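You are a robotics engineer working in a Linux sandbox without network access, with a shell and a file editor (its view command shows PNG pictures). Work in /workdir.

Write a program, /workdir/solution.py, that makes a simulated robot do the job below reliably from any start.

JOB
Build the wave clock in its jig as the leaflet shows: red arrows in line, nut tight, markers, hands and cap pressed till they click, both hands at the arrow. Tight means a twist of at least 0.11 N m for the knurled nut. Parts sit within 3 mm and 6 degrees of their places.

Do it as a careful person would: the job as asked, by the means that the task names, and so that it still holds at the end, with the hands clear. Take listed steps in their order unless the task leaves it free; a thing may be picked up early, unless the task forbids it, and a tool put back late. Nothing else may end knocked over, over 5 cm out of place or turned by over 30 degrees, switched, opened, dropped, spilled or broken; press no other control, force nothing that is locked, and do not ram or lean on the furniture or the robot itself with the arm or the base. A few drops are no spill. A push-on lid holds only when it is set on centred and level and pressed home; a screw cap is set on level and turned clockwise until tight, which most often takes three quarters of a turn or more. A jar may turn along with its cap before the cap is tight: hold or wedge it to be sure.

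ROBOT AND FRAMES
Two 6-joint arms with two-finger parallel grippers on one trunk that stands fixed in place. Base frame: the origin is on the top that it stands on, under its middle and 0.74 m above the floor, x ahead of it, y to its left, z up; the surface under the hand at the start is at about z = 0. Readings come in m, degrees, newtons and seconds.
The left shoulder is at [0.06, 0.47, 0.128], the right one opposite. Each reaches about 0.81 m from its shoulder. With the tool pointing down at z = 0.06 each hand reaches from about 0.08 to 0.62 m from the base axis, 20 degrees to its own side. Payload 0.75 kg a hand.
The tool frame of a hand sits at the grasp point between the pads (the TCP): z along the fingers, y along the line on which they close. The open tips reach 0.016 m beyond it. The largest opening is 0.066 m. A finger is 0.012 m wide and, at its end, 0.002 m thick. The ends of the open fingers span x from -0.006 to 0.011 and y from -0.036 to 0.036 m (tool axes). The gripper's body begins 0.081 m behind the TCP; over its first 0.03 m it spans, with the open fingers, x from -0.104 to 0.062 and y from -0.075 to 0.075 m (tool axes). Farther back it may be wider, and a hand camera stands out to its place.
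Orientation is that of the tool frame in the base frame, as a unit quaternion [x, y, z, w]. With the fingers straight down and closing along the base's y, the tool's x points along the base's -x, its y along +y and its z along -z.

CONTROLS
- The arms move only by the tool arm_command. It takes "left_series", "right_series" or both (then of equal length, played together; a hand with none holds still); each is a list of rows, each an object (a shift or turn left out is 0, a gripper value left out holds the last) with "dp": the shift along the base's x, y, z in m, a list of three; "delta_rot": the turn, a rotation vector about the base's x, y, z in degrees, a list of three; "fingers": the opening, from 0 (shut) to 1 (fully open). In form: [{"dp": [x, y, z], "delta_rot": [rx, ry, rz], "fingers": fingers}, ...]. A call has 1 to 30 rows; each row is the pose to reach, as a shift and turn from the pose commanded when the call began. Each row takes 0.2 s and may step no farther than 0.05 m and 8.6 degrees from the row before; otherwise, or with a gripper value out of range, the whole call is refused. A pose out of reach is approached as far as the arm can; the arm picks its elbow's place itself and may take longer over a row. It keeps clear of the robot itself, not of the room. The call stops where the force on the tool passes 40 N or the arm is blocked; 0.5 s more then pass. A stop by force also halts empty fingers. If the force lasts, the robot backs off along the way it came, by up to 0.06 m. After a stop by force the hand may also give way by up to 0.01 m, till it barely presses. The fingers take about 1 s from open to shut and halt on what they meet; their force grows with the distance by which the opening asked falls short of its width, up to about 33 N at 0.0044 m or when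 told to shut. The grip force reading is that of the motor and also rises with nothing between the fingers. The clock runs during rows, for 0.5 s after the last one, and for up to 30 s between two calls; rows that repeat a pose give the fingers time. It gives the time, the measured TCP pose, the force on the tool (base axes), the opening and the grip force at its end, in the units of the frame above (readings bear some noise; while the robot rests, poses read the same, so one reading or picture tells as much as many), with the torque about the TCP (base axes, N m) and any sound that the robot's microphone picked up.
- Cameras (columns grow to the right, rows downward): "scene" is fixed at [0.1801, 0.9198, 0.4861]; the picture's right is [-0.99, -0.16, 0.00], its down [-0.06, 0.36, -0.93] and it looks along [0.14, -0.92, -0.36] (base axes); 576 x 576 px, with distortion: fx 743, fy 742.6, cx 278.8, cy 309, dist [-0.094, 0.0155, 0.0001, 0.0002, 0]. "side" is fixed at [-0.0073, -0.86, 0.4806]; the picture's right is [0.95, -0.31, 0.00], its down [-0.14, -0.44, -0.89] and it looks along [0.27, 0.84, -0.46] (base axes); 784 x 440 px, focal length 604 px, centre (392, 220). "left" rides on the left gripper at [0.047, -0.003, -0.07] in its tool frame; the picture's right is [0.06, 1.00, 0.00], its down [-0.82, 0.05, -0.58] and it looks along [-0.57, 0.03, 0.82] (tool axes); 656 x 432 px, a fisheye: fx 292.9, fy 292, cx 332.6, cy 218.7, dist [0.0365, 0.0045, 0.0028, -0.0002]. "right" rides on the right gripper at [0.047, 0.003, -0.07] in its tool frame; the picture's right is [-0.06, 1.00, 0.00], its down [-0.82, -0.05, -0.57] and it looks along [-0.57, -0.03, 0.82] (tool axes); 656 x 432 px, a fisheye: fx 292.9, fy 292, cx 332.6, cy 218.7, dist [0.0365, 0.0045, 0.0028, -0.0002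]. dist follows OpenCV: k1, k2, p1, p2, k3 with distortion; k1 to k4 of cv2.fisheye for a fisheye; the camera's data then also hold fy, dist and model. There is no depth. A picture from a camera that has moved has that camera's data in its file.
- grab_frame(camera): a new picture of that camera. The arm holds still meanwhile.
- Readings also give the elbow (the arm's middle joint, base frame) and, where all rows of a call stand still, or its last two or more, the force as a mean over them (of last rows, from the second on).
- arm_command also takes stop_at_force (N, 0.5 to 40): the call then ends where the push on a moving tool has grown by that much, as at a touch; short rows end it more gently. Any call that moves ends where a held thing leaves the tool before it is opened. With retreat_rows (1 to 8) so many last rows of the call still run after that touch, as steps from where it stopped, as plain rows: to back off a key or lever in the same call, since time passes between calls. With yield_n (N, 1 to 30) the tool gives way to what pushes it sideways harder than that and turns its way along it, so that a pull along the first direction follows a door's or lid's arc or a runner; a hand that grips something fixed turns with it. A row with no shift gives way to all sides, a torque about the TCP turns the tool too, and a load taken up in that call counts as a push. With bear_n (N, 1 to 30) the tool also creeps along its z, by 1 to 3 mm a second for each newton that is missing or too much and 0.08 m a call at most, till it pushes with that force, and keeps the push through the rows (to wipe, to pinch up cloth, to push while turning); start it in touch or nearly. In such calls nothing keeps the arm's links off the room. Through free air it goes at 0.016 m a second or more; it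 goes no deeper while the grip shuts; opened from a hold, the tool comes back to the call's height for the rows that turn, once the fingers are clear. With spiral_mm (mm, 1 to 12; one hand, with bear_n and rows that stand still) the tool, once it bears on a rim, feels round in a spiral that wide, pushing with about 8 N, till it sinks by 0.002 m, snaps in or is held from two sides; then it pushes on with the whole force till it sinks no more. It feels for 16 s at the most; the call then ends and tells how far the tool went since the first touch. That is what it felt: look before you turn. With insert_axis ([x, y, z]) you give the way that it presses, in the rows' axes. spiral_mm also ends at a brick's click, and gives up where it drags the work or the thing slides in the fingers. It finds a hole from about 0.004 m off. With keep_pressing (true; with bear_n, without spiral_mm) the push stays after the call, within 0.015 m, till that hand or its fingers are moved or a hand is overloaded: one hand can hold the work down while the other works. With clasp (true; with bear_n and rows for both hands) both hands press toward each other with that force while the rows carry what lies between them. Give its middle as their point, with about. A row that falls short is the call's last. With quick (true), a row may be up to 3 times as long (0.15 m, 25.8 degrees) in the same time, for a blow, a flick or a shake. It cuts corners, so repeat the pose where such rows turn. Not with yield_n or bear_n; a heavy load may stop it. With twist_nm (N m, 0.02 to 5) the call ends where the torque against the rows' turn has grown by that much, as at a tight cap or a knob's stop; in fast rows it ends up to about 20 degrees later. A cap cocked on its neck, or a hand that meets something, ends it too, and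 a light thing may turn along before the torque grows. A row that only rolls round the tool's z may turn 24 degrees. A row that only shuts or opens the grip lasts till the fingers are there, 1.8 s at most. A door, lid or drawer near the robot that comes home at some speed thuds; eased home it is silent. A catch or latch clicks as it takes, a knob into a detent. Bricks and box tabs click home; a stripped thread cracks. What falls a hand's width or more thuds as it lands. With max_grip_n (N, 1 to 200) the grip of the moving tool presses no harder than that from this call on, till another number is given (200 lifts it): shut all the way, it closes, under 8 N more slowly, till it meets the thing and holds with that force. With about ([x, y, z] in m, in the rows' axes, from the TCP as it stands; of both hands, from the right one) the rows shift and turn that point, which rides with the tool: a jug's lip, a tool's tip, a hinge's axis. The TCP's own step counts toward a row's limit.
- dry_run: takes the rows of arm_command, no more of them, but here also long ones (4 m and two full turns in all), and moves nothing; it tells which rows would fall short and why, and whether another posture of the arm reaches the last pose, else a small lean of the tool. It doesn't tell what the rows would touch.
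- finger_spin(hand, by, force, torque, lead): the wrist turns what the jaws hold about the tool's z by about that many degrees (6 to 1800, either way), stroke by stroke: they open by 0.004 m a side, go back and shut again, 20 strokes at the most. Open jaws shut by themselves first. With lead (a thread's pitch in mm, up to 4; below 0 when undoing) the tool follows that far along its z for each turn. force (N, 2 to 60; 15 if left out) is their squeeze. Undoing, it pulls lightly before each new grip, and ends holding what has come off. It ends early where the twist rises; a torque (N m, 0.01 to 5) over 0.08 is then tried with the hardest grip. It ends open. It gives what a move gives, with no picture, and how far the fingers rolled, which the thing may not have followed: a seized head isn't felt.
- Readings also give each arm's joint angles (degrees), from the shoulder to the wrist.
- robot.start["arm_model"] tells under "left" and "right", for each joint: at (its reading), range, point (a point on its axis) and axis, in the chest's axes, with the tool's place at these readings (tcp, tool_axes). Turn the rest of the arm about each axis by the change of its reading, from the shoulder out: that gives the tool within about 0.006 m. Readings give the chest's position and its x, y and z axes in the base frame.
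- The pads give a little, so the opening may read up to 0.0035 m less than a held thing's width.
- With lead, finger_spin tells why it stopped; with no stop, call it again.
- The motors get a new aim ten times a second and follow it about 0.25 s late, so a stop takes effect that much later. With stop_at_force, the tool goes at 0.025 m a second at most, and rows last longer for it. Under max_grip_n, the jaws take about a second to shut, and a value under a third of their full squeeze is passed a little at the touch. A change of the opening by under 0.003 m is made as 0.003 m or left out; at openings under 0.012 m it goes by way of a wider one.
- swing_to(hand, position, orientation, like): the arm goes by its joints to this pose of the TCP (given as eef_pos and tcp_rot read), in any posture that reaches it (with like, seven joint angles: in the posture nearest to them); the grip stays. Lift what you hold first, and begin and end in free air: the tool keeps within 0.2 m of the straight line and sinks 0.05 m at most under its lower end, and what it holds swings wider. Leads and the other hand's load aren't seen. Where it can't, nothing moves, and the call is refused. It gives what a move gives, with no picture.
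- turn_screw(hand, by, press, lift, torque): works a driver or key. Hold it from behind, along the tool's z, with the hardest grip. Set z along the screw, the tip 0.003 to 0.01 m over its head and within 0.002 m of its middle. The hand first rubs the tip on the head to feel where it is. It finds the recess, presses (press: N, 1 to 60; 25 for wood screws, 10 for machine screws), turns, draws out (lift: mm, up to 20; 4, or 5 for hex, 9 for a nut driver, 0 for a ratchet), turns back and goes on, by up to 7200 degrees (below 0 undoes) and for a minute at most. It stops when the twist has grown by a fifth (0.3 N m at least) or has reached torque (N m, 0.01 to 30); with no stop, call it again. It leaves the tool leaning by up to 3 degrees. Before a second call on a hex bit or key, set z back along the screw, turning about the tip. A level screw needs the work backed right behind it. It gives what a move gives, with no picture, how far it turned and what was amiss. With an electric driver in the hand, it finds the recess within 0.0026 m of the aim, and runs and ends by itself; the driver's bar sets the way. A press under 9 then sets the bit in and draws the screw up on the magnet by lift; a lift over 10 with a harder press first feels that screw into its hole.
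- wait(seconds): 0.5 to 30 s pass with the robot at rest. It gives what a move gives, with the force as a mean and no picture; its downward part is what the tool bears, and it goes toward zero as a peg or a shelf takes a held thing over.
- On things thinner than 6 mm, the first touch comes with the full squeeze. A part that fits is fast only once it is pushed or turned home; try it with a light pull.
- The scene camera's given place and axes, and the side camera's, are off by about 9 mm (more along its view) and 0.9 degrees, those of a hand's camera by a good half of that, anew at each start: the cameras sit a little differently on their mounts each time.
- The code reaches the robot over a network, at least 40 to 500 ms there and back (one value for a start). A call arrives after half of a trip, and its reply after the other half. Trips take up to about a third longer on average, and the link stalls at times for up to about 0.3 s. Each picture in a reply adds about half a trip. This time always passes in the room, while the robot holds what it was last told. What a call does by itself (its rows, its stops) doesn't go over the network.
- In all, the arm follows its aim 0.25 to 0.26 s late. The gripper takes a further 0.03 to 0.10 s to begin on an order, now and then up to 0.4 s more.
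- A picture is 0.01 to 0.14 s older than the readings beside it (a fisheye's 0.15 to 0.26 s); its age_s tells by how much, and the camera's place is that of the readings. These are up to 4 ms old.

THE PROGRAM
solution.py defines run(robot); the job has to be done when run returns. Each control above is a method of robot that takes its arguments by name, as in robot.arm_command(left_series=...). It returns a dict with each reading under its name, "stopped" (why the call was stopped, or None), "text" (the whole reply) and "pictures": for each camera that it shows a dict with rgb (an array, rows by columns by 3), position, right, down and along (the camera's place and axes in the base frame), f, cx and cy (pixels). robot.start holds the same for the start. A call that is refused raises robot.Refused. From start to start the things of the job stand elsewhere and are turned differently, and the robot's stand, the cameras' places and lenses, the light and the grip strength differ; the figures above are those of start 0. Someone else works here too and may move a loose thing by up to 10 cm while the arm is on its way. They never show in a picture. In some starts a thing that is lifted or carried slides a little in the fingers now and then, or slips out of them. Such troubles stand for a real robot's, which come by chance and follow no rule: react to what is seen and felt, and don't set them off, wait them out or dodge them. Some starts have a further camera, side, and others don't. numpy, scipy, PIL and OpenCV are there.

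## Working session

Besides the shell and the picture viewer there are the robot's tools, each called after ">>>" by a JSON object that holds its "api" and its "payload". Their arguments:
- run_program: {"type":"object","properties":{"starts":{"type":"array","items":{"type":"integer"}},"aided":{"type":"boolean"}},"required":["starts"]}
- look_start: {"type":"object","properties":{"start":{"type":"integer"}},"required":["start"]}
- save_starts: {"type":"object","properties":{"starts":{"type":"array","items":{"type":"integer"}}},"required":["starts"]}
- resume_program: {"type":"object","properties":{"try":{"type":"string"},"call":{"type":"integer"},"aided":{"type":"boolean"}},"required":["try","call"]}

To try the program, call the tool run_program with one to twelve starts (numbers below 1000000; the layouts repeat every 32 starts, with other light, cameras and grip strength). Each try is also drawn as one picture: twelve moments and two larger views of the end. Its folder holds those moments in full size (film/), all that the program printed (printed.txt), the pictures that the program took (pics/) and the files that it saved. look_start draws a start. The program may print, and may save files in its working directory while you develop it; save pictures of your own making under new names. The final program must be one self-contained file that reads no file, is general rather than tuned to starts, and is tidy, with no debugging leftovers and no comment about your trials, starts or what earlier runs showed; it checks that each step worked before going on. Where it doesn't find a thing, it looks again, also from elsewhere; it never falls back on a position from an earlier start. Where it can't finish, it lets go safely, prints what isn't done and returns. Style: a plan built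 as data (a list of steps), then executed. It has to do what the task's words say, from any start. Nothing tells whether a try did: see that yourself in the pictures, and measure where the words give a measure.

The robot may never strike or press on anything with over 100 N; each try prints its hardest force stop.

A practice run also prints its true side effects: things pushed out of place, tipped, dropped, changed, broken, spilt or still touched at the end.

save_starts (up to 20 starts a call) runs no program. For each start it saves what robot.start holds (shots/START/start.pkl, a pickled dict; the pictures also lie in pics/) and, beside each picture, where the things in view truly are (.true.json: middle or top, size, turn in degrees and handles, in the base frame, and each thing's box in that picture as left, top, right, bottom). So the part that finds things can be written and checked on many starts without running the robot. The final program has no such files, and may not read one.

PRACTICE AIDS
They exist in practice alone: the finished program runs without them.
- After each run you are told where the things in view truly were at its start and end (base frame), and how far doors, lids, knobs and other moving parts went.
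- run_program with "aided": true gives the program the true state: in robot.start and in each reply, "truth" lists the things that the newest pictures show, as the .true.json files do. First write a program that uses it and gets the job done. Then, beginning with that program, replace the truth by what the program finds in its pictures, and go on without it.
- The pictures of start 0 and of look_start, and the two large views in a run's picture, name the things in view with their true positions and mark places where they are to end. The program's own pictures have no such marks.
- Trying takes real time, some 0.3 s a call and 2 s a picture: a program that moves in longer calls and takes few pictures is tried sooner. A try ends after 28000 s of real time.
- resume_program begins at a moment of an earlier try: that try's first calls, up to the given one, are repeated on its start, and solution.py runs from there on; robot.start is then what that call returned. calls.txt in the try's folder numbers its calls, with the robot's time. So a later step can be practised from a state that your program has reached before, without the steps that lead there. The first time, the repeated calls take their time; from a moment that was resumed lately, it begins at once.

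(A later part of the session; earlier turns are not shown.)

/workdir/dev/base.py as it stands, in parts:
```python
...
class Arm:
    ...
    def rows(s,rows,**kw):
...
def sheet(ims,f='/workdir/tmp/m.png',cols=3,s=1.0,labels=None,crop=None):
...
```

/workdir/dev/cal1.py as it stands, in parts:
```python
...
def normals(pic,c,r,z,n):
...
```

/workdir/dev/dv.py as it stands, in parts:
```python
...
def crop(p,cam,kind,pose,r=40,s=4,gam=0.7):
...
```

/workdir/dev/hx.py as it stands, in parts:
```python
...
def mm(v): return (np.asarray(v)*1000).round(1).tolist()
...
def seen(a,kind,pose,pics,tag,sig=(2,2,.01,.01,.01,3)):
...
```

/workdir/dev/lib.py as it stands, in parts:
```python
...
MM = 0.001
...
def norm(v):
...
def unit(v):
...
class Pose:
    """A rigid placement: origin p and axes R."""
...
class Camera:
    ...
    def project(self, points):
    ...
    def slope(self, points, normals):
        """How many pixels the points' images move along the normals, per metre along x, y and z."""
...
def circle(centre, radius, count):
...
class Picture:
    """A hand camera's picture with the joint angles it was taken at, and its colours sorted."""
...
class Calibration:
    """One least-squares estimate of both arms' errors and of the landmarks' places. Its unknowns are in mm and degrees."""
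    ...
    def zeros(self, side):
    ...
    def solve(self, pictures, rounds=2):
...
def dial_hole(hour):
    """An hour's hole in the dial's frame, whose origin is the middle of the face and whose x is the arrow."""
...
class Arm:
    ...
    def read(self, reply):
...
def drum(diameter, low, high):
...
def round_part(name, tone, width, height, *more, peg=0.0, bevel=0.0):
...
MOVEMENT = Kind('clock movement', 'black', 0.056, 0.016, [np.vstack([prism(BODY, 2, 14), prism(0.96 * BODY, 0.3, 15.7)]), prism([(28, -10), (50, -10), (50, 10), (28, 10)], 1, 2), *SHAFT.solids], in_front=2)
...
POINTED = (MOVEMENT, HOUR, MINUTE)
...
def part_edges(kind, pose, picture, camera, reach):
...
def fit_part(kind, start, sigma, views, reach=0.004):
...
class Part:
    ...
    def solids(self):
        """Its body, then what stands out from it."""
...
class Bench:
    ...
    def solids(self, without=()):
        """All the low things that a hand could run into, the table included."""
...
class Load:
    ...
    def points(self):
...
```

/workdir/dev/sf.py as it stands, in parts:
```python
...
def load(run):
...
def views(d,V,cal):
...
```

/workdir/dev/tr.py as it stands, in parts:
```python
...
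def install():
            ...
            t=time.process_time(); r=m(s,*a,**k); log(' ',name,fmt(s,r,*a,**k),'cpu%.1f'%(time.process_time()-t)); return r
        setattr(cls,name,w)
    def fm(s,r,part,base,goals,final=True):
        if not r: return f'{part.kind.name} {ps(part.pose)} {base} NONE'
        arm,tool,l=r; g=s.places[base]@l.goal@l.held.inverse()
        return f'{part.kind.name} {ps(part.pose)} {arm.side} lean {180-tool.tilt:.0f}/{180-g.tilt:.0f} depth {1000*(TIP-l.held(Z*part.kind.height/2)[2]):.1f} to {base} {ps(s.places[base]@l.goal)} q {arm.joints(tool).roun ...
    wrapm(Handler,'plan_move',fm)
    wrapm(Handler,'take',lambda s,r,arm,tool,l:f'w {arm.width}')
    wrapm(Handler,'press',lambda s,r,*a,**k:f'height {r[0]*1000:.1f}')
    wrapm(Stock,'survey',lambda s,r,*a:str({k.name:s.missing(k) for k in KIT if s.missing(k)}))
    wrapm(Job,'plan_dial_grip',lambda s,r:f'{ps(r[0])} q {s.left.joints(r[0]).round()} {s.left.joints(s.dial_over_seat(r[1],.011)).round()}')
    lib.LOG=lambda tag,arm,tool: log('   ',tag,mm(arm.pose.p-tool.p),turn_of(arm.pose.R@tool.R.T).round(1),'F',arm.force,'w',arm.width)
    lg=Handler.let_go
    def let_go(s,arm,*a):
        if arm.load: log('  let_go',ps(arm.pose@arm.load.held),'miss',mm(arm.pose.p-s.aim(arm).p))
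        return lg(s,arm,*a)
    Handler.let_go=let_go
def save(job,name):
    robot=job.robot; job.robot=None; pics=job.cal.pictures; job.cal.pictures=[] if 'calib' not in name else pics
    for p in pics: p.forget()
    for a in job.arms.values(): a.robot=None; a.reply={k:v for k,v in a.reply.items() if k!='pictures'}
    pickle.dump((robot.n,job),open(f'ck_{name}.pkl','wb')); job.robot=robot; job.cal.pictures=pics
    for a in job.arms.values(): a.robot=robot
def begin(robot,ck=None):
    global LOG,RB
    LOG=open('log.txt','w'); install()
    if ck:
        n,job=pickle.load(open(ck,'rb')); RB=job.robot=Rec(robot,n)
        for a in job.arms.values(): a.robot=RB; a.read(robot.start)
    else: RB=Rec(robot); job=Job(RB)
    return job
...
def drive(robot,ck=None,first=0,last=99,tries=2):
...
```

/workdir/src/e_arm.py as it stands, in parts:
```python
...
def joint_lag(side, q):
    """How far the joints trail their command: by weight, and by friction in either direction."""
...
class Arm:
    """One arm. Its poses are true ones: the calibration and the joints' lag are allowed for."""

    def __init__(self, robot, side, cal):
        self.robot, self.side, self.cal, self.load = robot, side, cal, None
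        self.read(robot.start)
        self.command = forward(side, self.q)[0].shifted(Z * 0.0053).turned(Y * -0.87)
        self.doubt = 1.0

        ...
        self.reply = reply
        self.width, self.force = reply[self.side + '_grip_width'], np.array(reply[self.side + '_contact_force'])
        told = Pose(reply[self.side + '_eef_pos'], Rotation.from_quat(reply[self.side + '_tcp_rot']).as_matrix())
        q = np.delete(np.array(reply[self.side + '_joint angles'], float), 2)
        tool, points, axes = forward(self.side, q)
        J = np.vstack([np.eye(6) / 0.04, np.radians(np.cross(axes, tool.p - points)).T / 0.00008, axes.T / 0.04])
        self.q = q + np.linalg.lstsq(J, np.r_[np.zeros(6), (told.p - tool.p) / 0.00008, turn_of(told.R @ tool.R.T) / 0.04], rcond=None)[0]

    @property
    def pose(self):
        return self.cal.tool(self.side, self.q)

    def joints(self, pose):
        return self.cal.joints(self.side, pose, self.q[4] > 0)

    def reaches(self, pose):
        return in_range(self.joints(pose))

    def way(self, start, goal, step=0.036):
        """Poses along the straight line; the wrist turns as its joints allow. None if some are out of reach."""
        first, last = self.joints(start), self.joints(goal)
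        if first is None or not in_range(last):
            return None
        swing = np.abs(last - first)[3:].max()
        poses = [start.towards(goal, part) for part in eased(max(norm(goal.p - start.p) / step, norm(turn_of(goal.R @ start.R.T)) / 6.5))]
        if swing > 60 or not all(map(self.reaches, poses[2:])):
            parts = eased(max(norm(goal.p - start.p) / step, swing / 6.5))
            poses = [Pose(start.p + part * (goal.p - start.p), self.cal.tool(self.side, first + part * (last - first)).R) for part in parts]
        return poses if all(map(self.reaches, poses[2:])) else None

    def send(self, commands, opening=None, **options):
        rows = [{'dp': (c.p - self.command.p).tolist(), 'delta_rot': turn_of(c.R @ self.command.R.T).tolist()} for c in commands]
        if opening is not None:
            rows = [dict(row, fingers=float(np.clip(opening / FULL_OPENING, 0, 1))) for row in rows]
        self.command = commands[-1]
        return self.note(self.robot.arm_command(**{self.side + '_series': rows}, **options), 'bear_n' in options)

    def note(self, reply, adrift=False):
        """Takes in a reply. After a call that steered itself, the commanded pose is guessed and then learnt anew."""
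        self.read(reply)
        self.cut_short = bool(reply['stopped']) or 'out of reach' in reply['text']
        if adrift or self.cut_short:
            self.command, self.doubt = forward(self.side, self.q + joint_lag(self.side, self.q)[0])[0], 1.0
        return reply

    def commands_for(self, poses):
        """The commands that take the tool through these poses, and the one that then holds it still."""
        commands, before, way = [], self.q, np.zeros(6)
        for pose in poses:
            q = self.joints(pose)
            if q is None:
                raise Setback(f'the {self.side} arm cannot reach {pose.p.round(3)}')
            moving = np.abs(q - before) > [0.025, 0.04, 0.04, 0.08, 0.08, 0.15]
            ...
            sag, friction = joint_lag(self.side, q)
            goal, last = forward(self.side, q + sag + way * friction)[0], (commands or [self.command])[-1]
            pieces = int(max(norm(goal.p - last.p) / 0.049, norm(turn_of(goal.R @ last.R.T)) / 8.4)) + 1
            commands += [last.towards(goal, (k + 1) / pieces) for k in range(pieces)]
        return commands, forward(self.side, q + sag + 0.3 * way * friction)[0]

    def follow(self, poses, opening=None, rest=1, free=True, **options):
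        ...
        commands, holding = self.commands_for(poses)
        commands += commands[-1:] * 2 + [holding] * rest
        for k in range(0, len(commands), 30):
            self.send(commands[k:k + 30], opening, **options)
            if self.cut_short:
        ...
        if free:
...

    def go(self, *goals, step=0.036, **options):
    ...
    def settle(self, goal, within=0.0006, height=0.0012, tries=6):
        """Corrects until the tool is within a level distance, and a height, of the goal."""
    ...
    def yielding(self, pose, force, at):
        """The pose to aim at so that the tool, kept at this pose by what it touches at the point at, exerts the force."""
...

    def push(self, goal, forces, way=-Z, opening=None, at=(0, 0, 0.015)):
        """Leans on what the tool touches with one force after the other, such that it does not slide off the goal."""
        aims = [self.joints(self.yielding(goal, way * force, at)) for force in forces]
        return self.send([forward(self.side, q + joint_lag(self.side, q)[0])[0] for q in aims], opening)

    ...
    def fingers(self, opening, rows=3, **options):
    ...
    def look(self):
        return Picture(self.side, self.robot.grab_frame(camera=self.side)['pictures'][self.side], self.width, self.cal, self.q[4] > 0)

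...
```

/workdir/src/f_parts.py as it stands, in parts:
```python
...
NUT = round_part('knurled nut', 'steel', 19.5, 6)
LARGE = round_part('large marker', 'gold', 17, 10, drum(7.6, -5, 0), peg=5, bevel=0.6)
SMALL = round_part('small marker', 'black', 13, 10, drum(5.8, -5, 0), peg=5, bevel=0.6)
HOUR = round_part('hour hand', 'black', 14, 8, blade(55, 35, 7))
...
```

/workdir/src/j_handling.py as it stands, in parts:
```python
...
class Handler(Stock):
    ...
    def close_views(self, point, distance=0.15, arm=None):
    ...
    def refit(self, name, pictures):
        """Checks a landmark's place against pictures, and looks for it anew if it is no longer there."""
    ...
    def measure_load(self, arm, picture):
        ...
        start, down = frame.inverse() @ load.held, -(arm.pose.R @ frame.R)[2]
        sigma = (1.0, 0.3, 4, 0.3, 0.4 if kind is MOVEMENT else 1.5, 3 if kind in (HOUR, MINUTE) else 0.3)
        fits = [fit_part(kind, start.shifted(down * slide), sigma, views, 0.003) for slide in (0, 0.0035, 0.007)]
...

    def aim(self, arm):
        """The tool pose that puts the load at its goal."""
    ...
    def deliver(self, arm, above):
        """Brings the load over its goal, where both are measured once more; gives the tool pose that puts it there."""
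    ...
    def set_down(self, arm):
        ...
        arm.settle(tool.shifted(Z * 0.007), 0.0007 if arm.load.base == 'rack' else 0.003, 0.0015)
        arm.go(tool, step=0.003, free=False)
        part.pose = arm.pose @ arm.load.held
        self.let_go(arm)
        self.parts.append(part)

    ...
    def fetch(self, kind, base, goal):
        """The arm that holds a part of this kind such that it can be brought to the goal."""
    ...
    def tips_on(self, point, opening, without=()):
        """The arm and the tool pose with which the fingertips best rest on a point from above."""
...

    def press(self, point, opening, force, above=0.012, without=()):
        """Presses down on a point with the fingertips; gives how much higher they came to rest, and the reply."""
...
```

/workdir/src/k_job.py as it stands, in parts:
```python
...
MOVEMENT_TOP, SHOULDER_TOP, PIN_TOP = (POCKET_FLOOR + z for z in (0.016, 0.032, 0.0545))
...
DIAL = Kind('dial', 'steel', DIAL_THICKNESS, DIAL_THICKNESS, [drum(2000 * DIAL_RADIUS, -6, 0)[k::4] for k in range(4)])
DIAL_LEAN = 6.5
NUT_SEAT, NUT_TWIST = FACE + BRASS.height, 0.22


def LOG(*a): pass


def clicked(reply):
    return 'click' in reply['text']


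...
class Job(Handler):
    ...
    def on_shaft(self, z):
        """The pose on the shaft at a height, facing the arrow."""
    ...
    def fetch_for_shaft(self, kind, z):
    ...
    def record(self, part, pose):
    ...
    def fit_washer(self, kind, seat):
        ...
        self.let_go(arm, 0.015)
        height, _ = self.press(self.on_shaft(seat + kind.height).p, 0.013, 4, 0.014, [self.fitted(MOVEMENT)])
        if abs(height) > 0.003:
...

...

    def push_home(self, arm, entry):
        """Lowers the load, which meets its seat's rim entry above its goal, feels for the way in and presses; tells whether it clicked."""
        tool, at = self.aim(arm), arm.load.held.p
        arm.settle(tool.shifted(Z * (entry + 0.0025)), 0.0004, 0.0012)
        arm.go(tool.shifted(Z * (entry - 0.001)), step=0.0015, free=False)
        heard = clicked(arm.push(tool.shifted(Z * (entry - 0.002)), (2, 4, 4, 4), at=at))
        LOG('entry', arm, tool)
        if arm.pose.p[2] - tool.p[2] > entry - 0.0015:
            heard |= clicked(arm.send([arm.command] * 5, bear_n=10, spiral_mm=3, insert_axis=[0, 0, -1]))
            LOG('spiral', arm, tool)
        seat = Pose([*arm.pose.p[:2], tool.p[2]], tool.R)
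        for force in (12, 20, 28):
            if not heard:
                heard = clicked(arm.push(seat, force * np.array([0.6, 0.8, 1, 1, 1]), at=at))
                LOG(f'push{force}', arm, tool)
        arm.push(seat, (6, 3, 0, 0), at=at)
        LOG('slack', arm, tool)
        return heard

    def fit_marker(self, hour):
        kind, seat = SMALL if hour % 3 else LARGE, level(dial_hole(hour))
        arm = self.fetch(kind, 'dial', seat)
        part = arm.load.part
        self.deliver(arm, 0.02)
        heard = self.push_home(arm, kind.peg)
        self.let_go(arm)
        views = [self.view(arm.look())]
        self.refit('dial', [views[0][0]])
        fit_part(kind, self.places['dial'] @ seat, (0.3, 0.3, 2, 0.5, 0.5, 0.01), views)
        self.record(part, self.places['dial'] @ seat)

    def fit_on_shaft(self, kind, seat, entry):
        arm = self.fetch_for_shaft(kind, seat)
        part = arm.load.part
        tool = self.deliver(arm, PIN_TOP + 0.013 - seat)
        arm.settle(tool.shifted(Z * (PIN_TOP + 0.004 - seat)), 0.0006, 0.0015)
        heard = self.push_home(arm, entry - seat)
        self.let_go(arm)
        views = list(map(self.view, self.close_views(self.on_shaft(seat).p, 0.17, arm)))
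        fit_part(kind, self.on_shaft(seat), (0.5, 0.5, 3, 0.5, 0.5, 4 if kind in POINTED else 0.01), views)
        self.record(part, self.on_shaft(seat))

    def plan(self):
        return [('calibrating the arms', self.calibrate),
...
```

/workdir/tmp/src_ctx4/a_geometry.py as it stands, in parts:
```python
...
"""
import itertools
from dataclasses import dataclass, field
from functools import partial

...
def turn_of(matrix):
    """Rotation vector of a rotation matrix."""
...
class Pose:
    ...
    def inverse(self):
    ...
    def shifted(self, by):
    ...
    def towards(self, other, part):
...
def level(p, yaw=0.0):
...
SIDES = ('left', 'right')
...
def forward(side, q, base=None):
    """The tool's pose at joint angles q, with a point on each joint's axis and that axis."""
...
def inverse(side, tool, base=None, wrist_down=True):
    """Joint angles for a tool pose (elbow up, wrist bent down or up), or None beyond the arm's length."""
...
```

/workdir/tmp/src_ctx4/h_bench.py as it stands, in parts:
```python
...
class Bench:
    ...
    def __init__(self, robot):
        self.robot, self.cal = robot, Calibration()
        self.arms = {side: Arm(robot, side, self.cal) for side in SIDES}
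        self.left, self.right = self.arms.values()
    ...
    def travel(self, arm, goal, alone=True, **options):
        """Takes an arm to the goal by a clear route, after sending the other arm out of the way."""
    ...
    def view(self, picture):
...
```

```bash
cd /workdir/runs; grep -E 'examine|measure_load' 029_start6/log.txt | cut -c1-200; cd ../dev; python sf.py 029_start6:355 029_start6:362:measure 029_start6:377:marker 029_start6:384 029_start6:389:measure 029_start6:401:marker 029_start6:407 029_start6:413:measure 029_start6:426:marker 029_start6:432 029_start6:437:measure 029_start6:449
```

```text
#352   examine large marker 0.87 [256.2, -169.5, 12.0] yaw-0.0 tilt0.1 d [-0.3, 0.4, -0.1]
#352   examine small marker 0.92 [295.7, -169.9, 12.0] yaw0.0 tilt0.0 d [-0.1, -0.3, 0.1]
#362   fit measure_load large marker d [-1.2, -0.0, 1.4] [-0.  -1.1  0. ] sup 0.75/38 -> [-1.2, -0.0, 1.4]
#362   fit measure_load large marker d [-1.0, -0.0, 4.8] [-0.  -1.2  0. ] sup 0.75/39 -> [-1.1, -0.0, 1.3]
#362   fit measure_load large marker d [0.4, -0.0, -2.9] [0.  0.2 0. ] sup 0.40/29 -> [0.3, -0.1, -9.9]
#382   examine large marker 0.75 [166.9, -82.7, 5.0] yaw-0.0 tilt0.1 d [0.3, 0.6, -0.1]
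#389   fit measure_load large marker d [-2.8, 0.0, 3.4] [-0.  -0.6  0. ] sup 1.00/51 -> [-2.8, 0.0, 3.4]
#389   fit measure_load large marker d [-2.8, 0.0, 6.9] [-0.  -0.6  0. ] sup 1.00/51 -> [-2.8, 0.0, 3.4]
#389   fit measure_load large marker d [0.1, -0.0, 4.1] [-0.   0.1  0. ] sup 0.54/27 -> [0.1, -0.0, -2.9]
#405   examine large marker 0.73 [106.1, -147.4, 5.0] yaw0.0 tilt0.1 d [0.2, 0.2, 0.0]
#413   fit measure_load large marker d [-1.5, -0.0, 2.1] [ 0.  -0.5 -0. ] sup 1.00/48 -> [-1.5, -0.0, 2.1]
#413   fit measure_load large marker d [-1.5, -0.0, 5.6] [ 0.  -0.6 -0. ] sup 1.00/48 -> [-1.5, -0.0, 2.1]
#413   fit measure_load large marker d [-1.4, -0.0, 9.1] [ 0.  -0.6 -0. ] sup 1.00/48 -> [-1.5, -0.0, 2.1]
#430   examine large marker 0.88 [170.6, -302.8, 4.9] yaw-0.0 tilt0.1 d [0.4, 0.4, -0.0]
#437   fit measure_load large marker d [-1.9, -0.0, 3.1] [ 0.  -0.5 -0. ] sup 1.00/50 -> [-1.9, -0.0, 3.1]
#437   fit measure_load large marker d [-1.8, 0.0, 6.5] [-0.  -0.5  0. ] sup 1.00/50 -> [-1.8, 0.0, 3.0]
#437   fit measure_load large marker d [-1.8, 0.0, 10.0] [-0.  -0.5  0. ] sup 1.00/50 -> [-1.8, -0.0, 3.0]
#446   examine large marker 0.78 [115.2, -72.3, 5.0] yaw-0.0 tilt0.1 d [0.4, 1.6, -2.8]
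```

View /workdir/tmp/m.png

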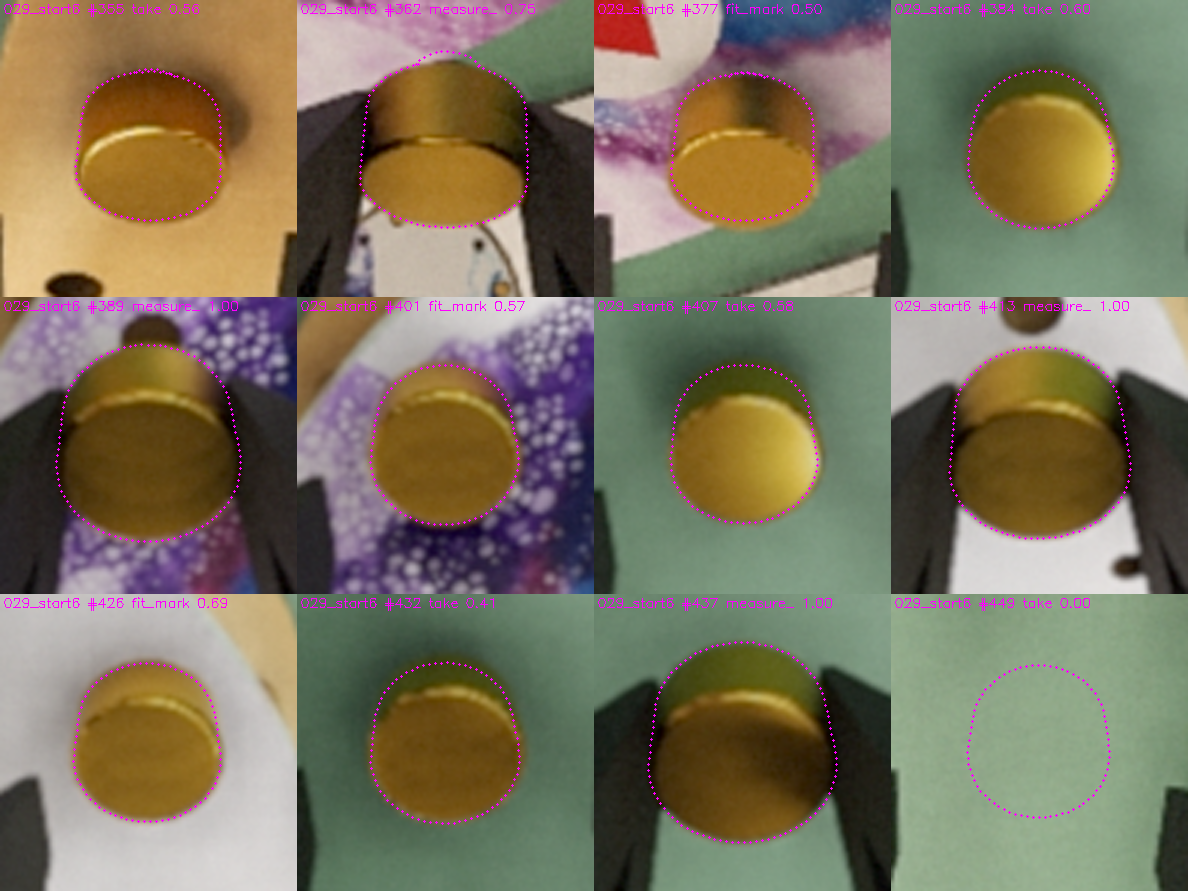

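```bash
cd /workdir/dev; cat > q2.py <<'E'
from sf import *
from hx import mm
import collections
from scipy.optimize import minimize
S=collections.defaultdict(list)
for d in sorted(glob.glob('/workdir/runs/021*')+glob.glob('/workdir/runs/029*')):
    F,cal=pickle.load(open(d+'/fits.pkl','rb')); seen=set()
    for n,who,what,f,V in F:
        if isinstance(what,Kind) and who in('take','examine') and f.pose.tilt<3 and what is not MOVEMENT and f.support>(0.4 if who=='take' else 0.7):
            if min(norm(c.p-f.pose.p) for _,_,c,_ in V)<0.24 and len(S[what])<16:
                key=(what.name,tuple(v[0] for v in V),tuple((f.pose.p*100).round()))
                if key in seen: continue
                seen.add(key); S[what].append((f.pose,views(d,V,cal)))
def resid(kind,L):
    tot=[]
    for pose,v in L:
        f=fit_part(kind,pose,(2,2,.15,.01,.01,2 if kind in POINTED else .01),v,0.002); tot.append(f.support)
    return np.mean(tot)
for kind,L in S.items():
    w,h=kind.width*1e3,kind.height*1e3; print(kind.name,len(L),w,h)
    for dh in(-1,0,1):
        row=[]
        for dw in(-1,-.5,0,.5,1,1.5):
            k=round_part(kind.name,kind.tone,w+dw,h+dh,*kind.solids[1:],bevel=0.6*bool(kind.peg)); row.append(resid(k,L))
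        print('   h',h+dh,np.round(row,2))
E
time python q2.py; grep -h 'take w' ../runs/021*/log.txt | awk '{print $4}' | tr '\n' ' '
```

```text
minute hand 6 14.0 8.0
   h 7.0 [0.77 0.8  0.86 0.89 0.89 0.86]
   h 8.0 [0.82 0.87 0.89 0.89 0.86 0.81]
   h 9.0 [0.81 0.84 0.85 0.83 0.79 0.76]
rubber washer 9 24.0 3.0
   h 2.0 [0.37 0.44 0.61 0.8  0.88 0.72]
   h 3.0 [0.41 0.55 0.9  0.91 0.82 0.48]
   h 4.0 [0.54 0.8  0.9  0.78 0.52 0.41]
brass washer 9 20.0 2.0
   h 1.0 [0.51 0.72 0.9  0.87 0.63 0.44]
   h 2.0 [0.69 0.85 0.88 0.78 0.48 0.39]
   h 3.0 [0.73 0.88 0.76 0.56 0.41 0.37]
knurled nut 10 19.5 6.0
   h 5.0 [0.47 0.58 0.75 0.82 0.66 0.52]
   h 6.0 [0.56 0.8  0.89 0.79 0.5  0.41]
   h 7.0 [0.71 0.85 0.72 0.58 0.42 0.37]
red cap 2 12.0 8.0
   h 7.0 [0.6  0.65 0.74 0.74 0.59 0.52]
   h 8.0 [0.7  0.78 0.86 0.77 0.5  0.47]
   h 9.0 [0.75 0.87 0.91 0.58 0.42 0.43]
large marker 15 17.0 10.0
   h 9.0 [0.45 0.54 0.65 0.64 0.66 0.63]
   h 10.0 [0.53 0.64 0.72 0.77 0.71 0.57]
   h 11.0 [0.58 0.71 0.78 0.76 0.56 0.42]
small marker 16 13.000000000000002 10.0
   h 9.0 [0.45 0.59 0.82 0.88 0.8  0.57]
   h 10.0 [0.51 0.79 0.91 0.9  0.69 0.49]
   h 11.0 [0.61 0.84 0.86 0.72 0.5  0.41]
hour hand 6 14.0 8.0
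   h 7.0 [0.71 0.72 0.76 0.8  0.79 0.77]
   h 8.0 [0.73 0.79 0.83 0.85 0.8  0.77]
   h 9.0 [0.76 0.8  0.8  0.77 0.75 0.74]
0.0551 0.0551 0.0204 0.0116 0.0184 0.0173 0.0549 0.0223 0.0177 0.017 0.055 0.0211 0.0176 0.017 
real	0m22.751s
user	0m21.775s
sys	0m1.180s
```

```bash
cd /workdir/dev; cat > q2.py <<'E'
from sf import *
from hx import mm
import collections,sys
S=collections.defaultdict(list)
for d in sorted(sum((glob.glob(f'/workdir/runs/{r}*') for r in sys.argv[1:]),[])):
    F,cal=pickle.load(open(d+'/fits.pkl','rb')); seen=set()
    for n,who,what,f,V in F:
        if isinstance(what,Kind) and who in('take','examine') and f.pose.tilt<3 and what is not MOVEMENT and f.support>(0.4 if who=='take' else 0.7):
            if min(norm(c.p-f.pose.p) for _,_,c,_ in V)<0.2 and len(S[what])<24:
                key=(what.name,tuple(v[0] for v in V),tuple((f.pose.p*100).round()))
                if key in seen: continue
                seen.add(key); S[what].append([f.pose,views(d,V,cal)])
for kind,L in S.items():
    w,h,bev=kind.width*1e3,kind.height*1e3,0.6*bool(kind.peg)
    for it in range(5):
        k=round_part(kind.name,kind.tone,w,h,*kind.solids[1:],bevel=bev); A=np.diag([1.,1.]); b=np.zeros(2); sup=[]
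        for item in L:
            pose,v=item; f=fit_part(k,pose,(2,2,.01,.01,.01,2 if kind in POINTED else .01),v,0.002); item[0]=pose=f.pose; sup.append(f.support); rows=[]
            for p,c in v:
                e=part_edges(k,pose,p,c,2.5); keep=(norm(e.points[:,:2])<k.width/2+1e-4)&(norm(e.points[:,:2])>k.width/2-1e-3)
                P,px,nm=e.points[keep],e.pixels[keep],e.normals[keep]
                if not len(P): continue
                W=pose(P); s=c.slope(W,nm)*MM; r=((px-c.project(W))*nm).sum(1)
                rows.append(np.c_[(s*(unit(P*[1,1,0])@pose.R.T)).sum(1)/2,s[:,2]*P[:,2]/k.height,s[:,0],s[:,1],r]/np.sqrt(1+(r/.7)**2)[:,None])
            if not rows: continue
            R=np.vstack(rows); N=R.T@R; N=N-N[:,2:4]@np.linalg.solve(N[2:4,2:4]+1e-3*np.eye(2),N[2:4]); A+=N[:2,:2]; b+=N[:2,4]
        x=np.linalg.solve(A,b); w+=x[0]; h+=x[1]
    print(kind.name,len(L),'w %.2f h %.2f sup %.2f'%(w,h,np.mean(sup)))
E
time python q2.py 021 029
```

```text
brass washer 9 w 19.91 h 1.92 sup 0.88
red cap 2 w 11.72 h 8.60 sup 0.89
large marker 12 w 17.02 h 10.98 sup 0.75
small marker 21 w 13.20 h 9.87 sup 0.92
minute hand 3 w 14.13 h 8.38 sup 0.83
rubber washer 8 w 24.34 h 3.16 sup 0.92
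hour hand 5 w 14.13 h 8.28 sup 0.83
knurled nut 9 w 19.48 h 6.03 sup 0.89
real	0m9.777s
user	0m8.811s
sys	0m1.251s
```

```bash
cd /workdir/dev; python - <<'E'
s=open('q2.py').read()
s=s.replace("for kind,L in S.items():\n    w,h,bev=kind.width*1e3,kind.height*1e3,0.6*bool(kind.peg)","""jobs=[]
for kind in (LARGE,SMALL):
  for name,sel in (('table',lambda z:z<.008),('rack',lambda z:.0115<z<.013)):
    for bev in(0.001,0.6,1.0): jobs.append((kind,name,bev,[[Pose([*p.p[:2],0.006 if p.p[2]<.008 else .012]),v] for p,v in S[kind] if sel(p.p[2])]))
for kind,name,bev,L in jobs:
    w,h=kind.width*1e3,kind.height*1e3""").replace("print(kind.name,len(L)","print(kind.name,name,bev,len(L)").replace("len(S[what])<24","len(S[what])<44")
open('q3.py','w').write(s)
E
python q3.py 021 029 020 2>&1 | tail -14
```

```text
large marker table 0.001 7 w 17.21 h 9.61 sup 0.80
large marker table 0.6 7 w 17.22 h 10.46 sup 0.75
large marker table 1.0 7 w 16.90 h 9.95 sup 0.67
large marker rack 0.001 5 w 16.70 h 10.16 sup 0.76
large marker rack 0.6 5 w 16.77 h 10.92 sup 0.73
large marker rack 1.0 5 w 16.72 h 11.15 sup 0.70
small marker table 0.001 4 w 13.13 h 8.96 sup 0.90
small marker table 0.6 4 w 13.26 h 9.47 sup 0.88
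small marker table 1.0 4 w 13.35 h 9.76 sup 0.87
small marker rack 0.001 15 w 13.09 h 9.23 sup 0.96
small marker rack 0.6 15 w 13.23 h 9.70 sup 0.96
small marker rack 1.0 15 w 13.33 h 9.94 sup 0.95
```

```bash
cd /workdir/dev; cat > q4.py <<'E'
from sf import *
from hx import mm
d,F=load('029'); cal=pickle.load(open(d+'/fits.pkl','rb'))[1]; ims=[]
for call,who,z in((426,'fit_marker',.0555),(401,'fit_marker',.0555),(407,'take',.006),(355,'take',.012)):
    n,w,what,f,V=[x for x in F if x[0]==call and x[1]==who][0]; (p,c),=views(d,V,cal)
    k=round_part('l','gold',17.5,10,drum(7.6,-6,0),peg=6,bevel=.5)
    g=fit_part(k,Pose([*f.pose.p[:2],z]),(2,2,.01,.01,.01,.01),[(p,c)],.002); print(call,mm(g.pose.p),g.support)
    im=crop(p,c,k,g.pose,37,8); e=part_edges(k,g.pose,p,c,2.5); cc=c.project(g.pose([[0,0,k.height/2]]))[0].round()
    for u in e.pixels: cv2.circle(im,tuple(((u-cc+37.5)*8-.5).round().astype(int).tolist()),2,(0,255,255),-1)
    ims.append(im)
sheet(ims,cols=2)
E
python q4.py
```

```text
426 [257.8, 45.9, 55.5] 1.0
401 [354.9, -46.0, 55.5] 0.9878048780487805
407 [105.6, -148.5, 6.0] 0.8690476190476191
355 [255.6, -169.4, 12.0] 0.7790697674418605
```

View /workdir/tmp/m.png

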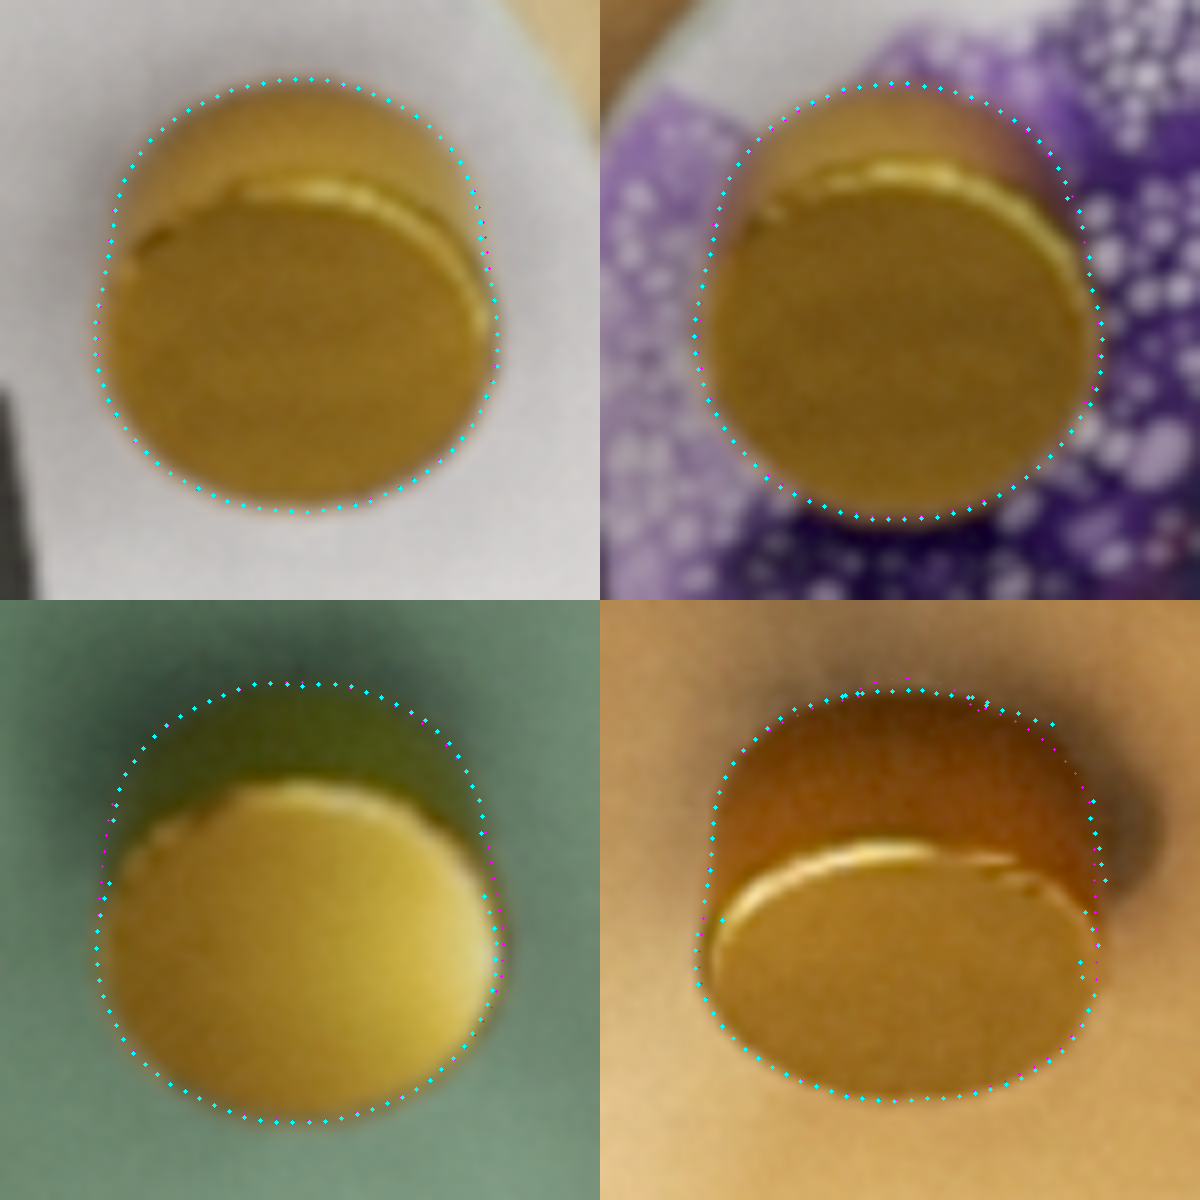

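```bash
cd /workdir
python - <<'E'
def sub(p,*pairs):
    s=open(p).read()
    for a,b in pairs:
        assert a in s,(p,a); s=s.replace(a,b)
    open(p,'w').write(s)
sub('src/f_parts.py',("'gold', 17, 10, drum(7.6, -5, 0), peg=5, bevel=0.6)","'gold', 17.5, 10, drum(7.6, -6, 0), peg=6, bevel=0.5)"),("'black', 13, 10, drum(5.8, -5, 0), peg=5, bevel=0.6)","'black', 13.2, 10, drum(5.8, -6, 0), peg=6, bevel=0.6)"))
sub('src/e_arm.py',("    def __init__(self, robot, side, cal):\n        self.robot, self.side, self.cal, self.load = robot, side, cal, None","    def __init__(self, robot, side, cal, clicks):\n        self.robot, self.side, self.cal, self.clicks, self.load = robot, side, cal, clicks, None"),
("        self.read(reply)\n        self.cut_short","        self.read(reply)\n        self.listen(reply)\n        self.cut_short"),
("    def commands_for(self, poses):",'''    def listen(self, reply):
        """Notes each snap of a part going home as True, and each pop of one coming out as False."""
        self.clicks += [sound == 'snap' for line in re.findall('heard:.*', reply['text']) for sound in re.findall('snap|pop', line)]

    def commands_for(self, poses):'''),
("        return Picture(self.side, self.robot.grab_frame(camera=self.side)['pictures'][self.side], self.width, self.cal, self.q[4] > 0)","        reply = self.robot.grab_frame(camera=self.side)\n        self.listen(reply)\n        return Picture(self.side, reply['pictures'][self.side], self.width, self.cal, self.q[4] > 0)"))
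sub('src/a_geometry.py',("import itertools\nfrom dataclasses import dataclass, field","import itertools\nimport re\nfrom dataclasses import dataclass"))
sub('src/h_bench.py',("        self.robot, self.cal = robot, Calibration()\n        self.arms = {side: Arm(robot, side, self.cal) for side in SIDES}","        self.cal, self.clicks = Calibration(), []\n        self.arms = {side: Arm(robot, side, self.cal, self.clicks) for side in SIDES}"))
s=open('src/j_handling.py').read()
old=s[s.index("    def press(self, point"):]
new='''    @property
    def snapped(self):
        return self.clicks[-1:] == [True]

    def bear(self, arm, tool, at, forces):
        """Pushes down with one force after the other, until something snaps home."""
        for force in forces:
            arm.push(tool, force * np.array([0.5, 0.7, 0.85, 1, 1, 1]), at)
            LOG(f'push{force}', arm, tool)
            if self.snapped or arm.cut_short:
                return

    def press(self, point, opening, forces, above=0.012, without=()):
        """Presses down on a point with the fingertips; gives how much higher they came to rest."""
        arm, tool = self.tips_on(point, opening, without)
        over, at = tool.shifted(Z * above), tool.inverse()(point)
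        if norm(arm.pose.p - over.p) < 0.03 and norm(turn_of(arm.pose.R @ over.R.T)) < 10:
            arm.go(over, step=0.015)
        else:
            self.travel(arm, over)
        arm.fingers(opening, 4, max_grip_n=200)
        arm.settle(over, 0.001, 0.003)
        arm.go(tool.shifted(Z * 0.001), step=0.006, free=False)
        self.bear(arm, tool, at, forces)
        height = arm.pose.p[2] - tool.p[2]
        arm.push(tool, (4, 0), at)
        arm.go(over, step=0.01, free=False)
        return height
'''
sub('src/j_handling.py',(old,new),("sigma = (1.0, 0.3, 4,","sigma = (0.4, 0.3, 4,"),
("        arm.go(tool, step=0.003, free=False)\n        part.pose = arm.pose @ arm.load.held","        arm.go(tool, step=0.003, free=False)\n        if arm.pose.p[2] - tool.p[2] > 0.001:\n            arm.go(tool.shifted(-Z * 0.001), free=False)\n        part.pose = arm.pose @ arm.load.held"))
sub('src/e_arm.py',("    def push(self, goal, forces, way=-Z, opening=None, at=(0, 0, 0.015)):\n        \"\"\"Leans on what the tool touches with one force after the other, such that it does not slide off the goal.\"\"\"\n        aims = [self.joints(self.yielding(goal, way * force, at)) for force in forces]\n        return self.send([forward(self.side, q + joint_lag(self.side, q)[0])[0] for q in aims], opening)",
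"    def push(self, goal, forces, at):\n        \"\"\"Leans down on what the tool touches with one force after the other, such that it does not slide off the goal.\"\"\"\n        aims = [self.joints(self.yielding(goal, -Z * force, at)) for force in forces]\n        self.send([forward(self.side, q + joint_lag(self.side, q)[0])[0] for q in aims])"),
("""    def send(self, commands, opening=None, **options):
        rows = [{'dp': (c.p - self.command.p).tolist(), 'delta_rot': turn_of(c.R @ self.command.R.T).tolist()} for c in commands]""",
"""    def within_limits(self, commands):
        \"\"\"The commands, with more put in wherever a step would be too long for one row.\"\"\"
        pieces = (int(max(norm(b.p - a.p) / 0.049, norm(turn_of(b.R @ a.R.T)) / 8.4)) + 1 for a, b in zip([self.command] + commands, commands))
        return [a.towards(b, (k + 1) / count) for a, b, count in zip([self.command] + commands, commands, pieces) for k in range(count)]

    def send(self, commands, opening=None, **options):
        rows = [{'dp': (c.p - self.command.p).tolist(), 'delta_rot': turn_of(c.R @ self.command.R.T).tolist()} for c in self.within_limits(commands)]"""),
("""            goal, last = forward(self.side, q + sag + way * friction)[0], (commands or [self.command])[-1]
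            pieces = int(max(norm(goal.p - last.p) / 0.049, norm(turn_of(goal.R @ last.R.T)) / 8.4)) + 1
            commands += [last.towards(goal, (k + 1) / pieces) for k in range(pieces)]
        return commands, forward""","""            commands.append(forward(self.side, q + sag + way * friction)[0])
        return commands, forward"""),
("        commands += commands[-1:] * 2 + [holding] * rest\n","        commands = self.within_limits(commands + commands[-1:] * 2 + [holding] * rest)\n"),
("return self.note(self.robot.arm_command(**{self.side + '_series': rows}, **options), 'bear_n' in options)","self.note(self.robot.arm_command(**{self.side + '_series': rows}, **options), 'bear_n' in options)"),
("            self.command, self.doubt = forward(self.side, self.q + joint_lag(self.side, self.q)[0])[0], 1.0\n        return reply\n","            self.command, self.doubt = forward(self.side, self.q + joint_lag(self.side, self.q)[0])[0], 1.0\n"))
s=open('src/k_job.py').read()
old=s[s.index("    def push_home(self"):s.index("    def plan(self):")]
new='''    def push_home(self, arm, entry):
        """Lowers the load, which meets its seat's rim entry above its goal, feels for the way in, presses it home and lets go."""
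        tool, at = self.aim(arm), arm.load.held.p
        self.clicks.clear()
        arm.settle(tool.shifted(Z * (entry + 0.0025)), 0.0004, 0.0012, 8)
        LOG('over', arm, tool)
        arm.go(tool.shifted(Z * (entry - 0.002)), step=0.0015, free=False)
        LOG('down', arm, tool)
        arm.push(tool.shifted(Z * (entry - 0.003)), (2, 4, 4, 4), at)
        LOG('entry', arm, tool)
        if arm.pose.p[2] - tool.p[2] > entry - 0.0015 and not self.snapped:
            arm.send([arm.command] * 5, bear_n=10, spiral_mm=3, insert_axis=[0, 0, -1])
            LOG('spiral', arm, tool)
        if not self.snapped:
            self.bear(arm, Pose([*arm.pose.p[:2], tool.p[2]], tool.R), at, PRESSES)
            arm.push(Pose(arm.pose.p, tool.R), (6, 3, 1, 1), at)
        LOG('slack', arm, tool)
        self.let_go(arm)

    def fit_marker(self, hour):
        kind, seat = SMALL if hour % 3 else LARGE, level(dial_hole(hour))
        arm = self.fetch(kind, 'dial', seat)
        part = arm.load.part
        self.deliver(arm, 0.02)
        self.push_home(arm, kind.peg)
        views = [self.view(arm.look())]
        self.refit('dial', [views[0][0]])
        fit_part(kind, self.places['dial'] @ seat, (0.3, 0.3, 2, 0.5, 0.5, 0.01), views)
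        if not self.snapped:
            self.press(self.places['dial'](seat.p + Z * kind.height), 0, PRESSES)
        self.record(part, self.places['dial'] @ seat)

    def fit_on_shaft(self, kind, seat, entry):
        arm = self.fetch_for_shaft(kind, seat)
        part = arm.load.part
        tool = self.deliver(arm, PIN_TOP + 0.013 - seat)
        arm.settle(tool.shifted(Z * (PIN_TOP + 0.004 - seat)), 0.0006, 0.0015)
        self.push_home(arm, entry - seat)
        views = list(map(self.view, self.close_views(self.on_shaft(seat).p, 0.17, arm)))
        fit_part(kind, self.on_shaft(seat), (0.5, 0.5, 3, 0.5, 0.5, 4 if kind in POINTED else 0.01), views)
        self.record(part, self.on_shaft(seat))

'''
sub('src/k_job.py',(old,new),("def LOG(*a): pass\n\n\ndef clicked(reply):\n    return 'click' in reply['text']\n","def LOG(*a): pass\n"),("height, _ = self.press(self.on_shaft(seat + kind.height).p, 0.013, 4, 0.014,","height = self.press(self.on_shaft(seat + kind.height).p, 0.013, [4], 0.014,"),("DIAL_LEAN = 6.5\n","DIAL_LEAN = 6.5\nPRESSES = (12, 20, 28)\n"))
sub('dev/tr.py',("f'height {r[0]*1000:.1f}'","f'height {r*1000:.1f}'"),("robot=job.robot; job.robot=None; pics","robot=job.left.robot; job.robot=None; pics"),
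("        for a in job.arms.values(): a.robot=RB; a.read(robot.start)","        job.clicks=getattr(job,'clicks',[])\n        for a in job.arms.values(): a.robot=RB; a.read(robot.start); a.clicks=job.clicks"))
E
sh build.sh; cat > solution.py <<'E'
import sys; sys.path.insert(0,'/workdir/dev')
from tr import *
def run(robot): drive(robot,'/workdir/runs/028_start6/ck_8.pkl',9,99,2)
E
```

```text
(no output)
```

>>> {"api": "resume_program", "payload": {"try": "028_start6", "call": 347}}

```text
start 6: the program ran to its end; ended at 2132 s after 537 calls; force stops 0; side effects: none; picture: runs/030_start6/film.png
truly, at the start (base frame, m): clock movement middle [0.287, -0.346, 0.027], turned -15.0 degrees; poured clock dial middle [0.279, 0.329, 0.043], turned -115.0 degrees; rubber washer middle [0.41, -0.145, 0.018], turned -90.0 degrees; brass washer middle [0.41, -0.205, 0.017], turned -90.0 degrees; knurled nut middle [0.41, -0.265, 0.019], turned -90.0 degrees; large hour marker middle [0.163, -0.083, 0.008], turned 75.0 degrees; large hour marker middle [0.252, -0.17, 0.014], turned -90.0 degrees; large hour marker middle [0.102, -0.148, 0.008], turned -138.0 degrees; large hour marker middle [0.166, -0.303, 0.008], turned -93.0 degrees; small hour marker middle [0.384, -0.087, 0.008], turned -11.0 degrees; small hour marker middle [0.292, -0.17, 0.014], turned -90.0 degrees; small hour marker middle [0.292, -0.21, 0.014], turned -90.0 degrees; small hour marker middle [0.292, -0.25, 0.014], turned -90.0 degrees; small hour marker middle [0.37, -0.133, 0.006], turned 96.0 degrees; small hour marker middle [0.332, -0.17, 0.014], turned -90.0 degrees; small hour marker middle [0.332, -0.21, 0.014], turned -90.0 degrees
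truly, at the end (base frame, m): clock movement middle [0.36, 0.049, 0.057], turned -90.0 degrees; poured clock dial middle [0.35, 0.049, 0.052], turned -89.0 degrees; knurled nut middle [0.349, 0.049, 0.059], turned -61.0 degrees; large hour marker middle [0.351, -0.047, 0.057], turned 46.0 degrees; large hour marker middle [0.446, 0.051, 0.057], turned -59.0 degrees; large hour marker middle [0.254, 0.047, 0.057], turned -151.0 degrees; large hour marker middle [0.348, 0.145, 0.057], turned 149.0 degrees; small hour marker middle [0.434, 0.003, 0.057], turned -40.0 degrees; small hour marker middle [0.303, -0.035, 0.058], turned -169.0 degrees; small hour marker middle [0.266, 0.096, 0.057], turned -45.0 degrees; small hour marker middle [0.399, -0.033, 0.057], turned -88.0 degrees; small hour marker middle [0.417, -0.004, 0.013], turned 24.0 degrees; small hour marker middle [0.267, 0.0, 0.057], turned -75.0 degrees; small hour marker middle [0.3, 0.131, 0.057], turned -30.0 degrees; small hour marker middle [0.396, 0.133, 0.057], turned 159.0 degrees; short hour hand middle [0.464, -0.284, 0.02], turned -178.0 degrees
#500 step 12 setback: no hand can bring the large marker to its place
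#823 step 20 setback: no small marker was found
#884 step 20 setback: no small marker was found
gave up at 20 small marker at 11
```

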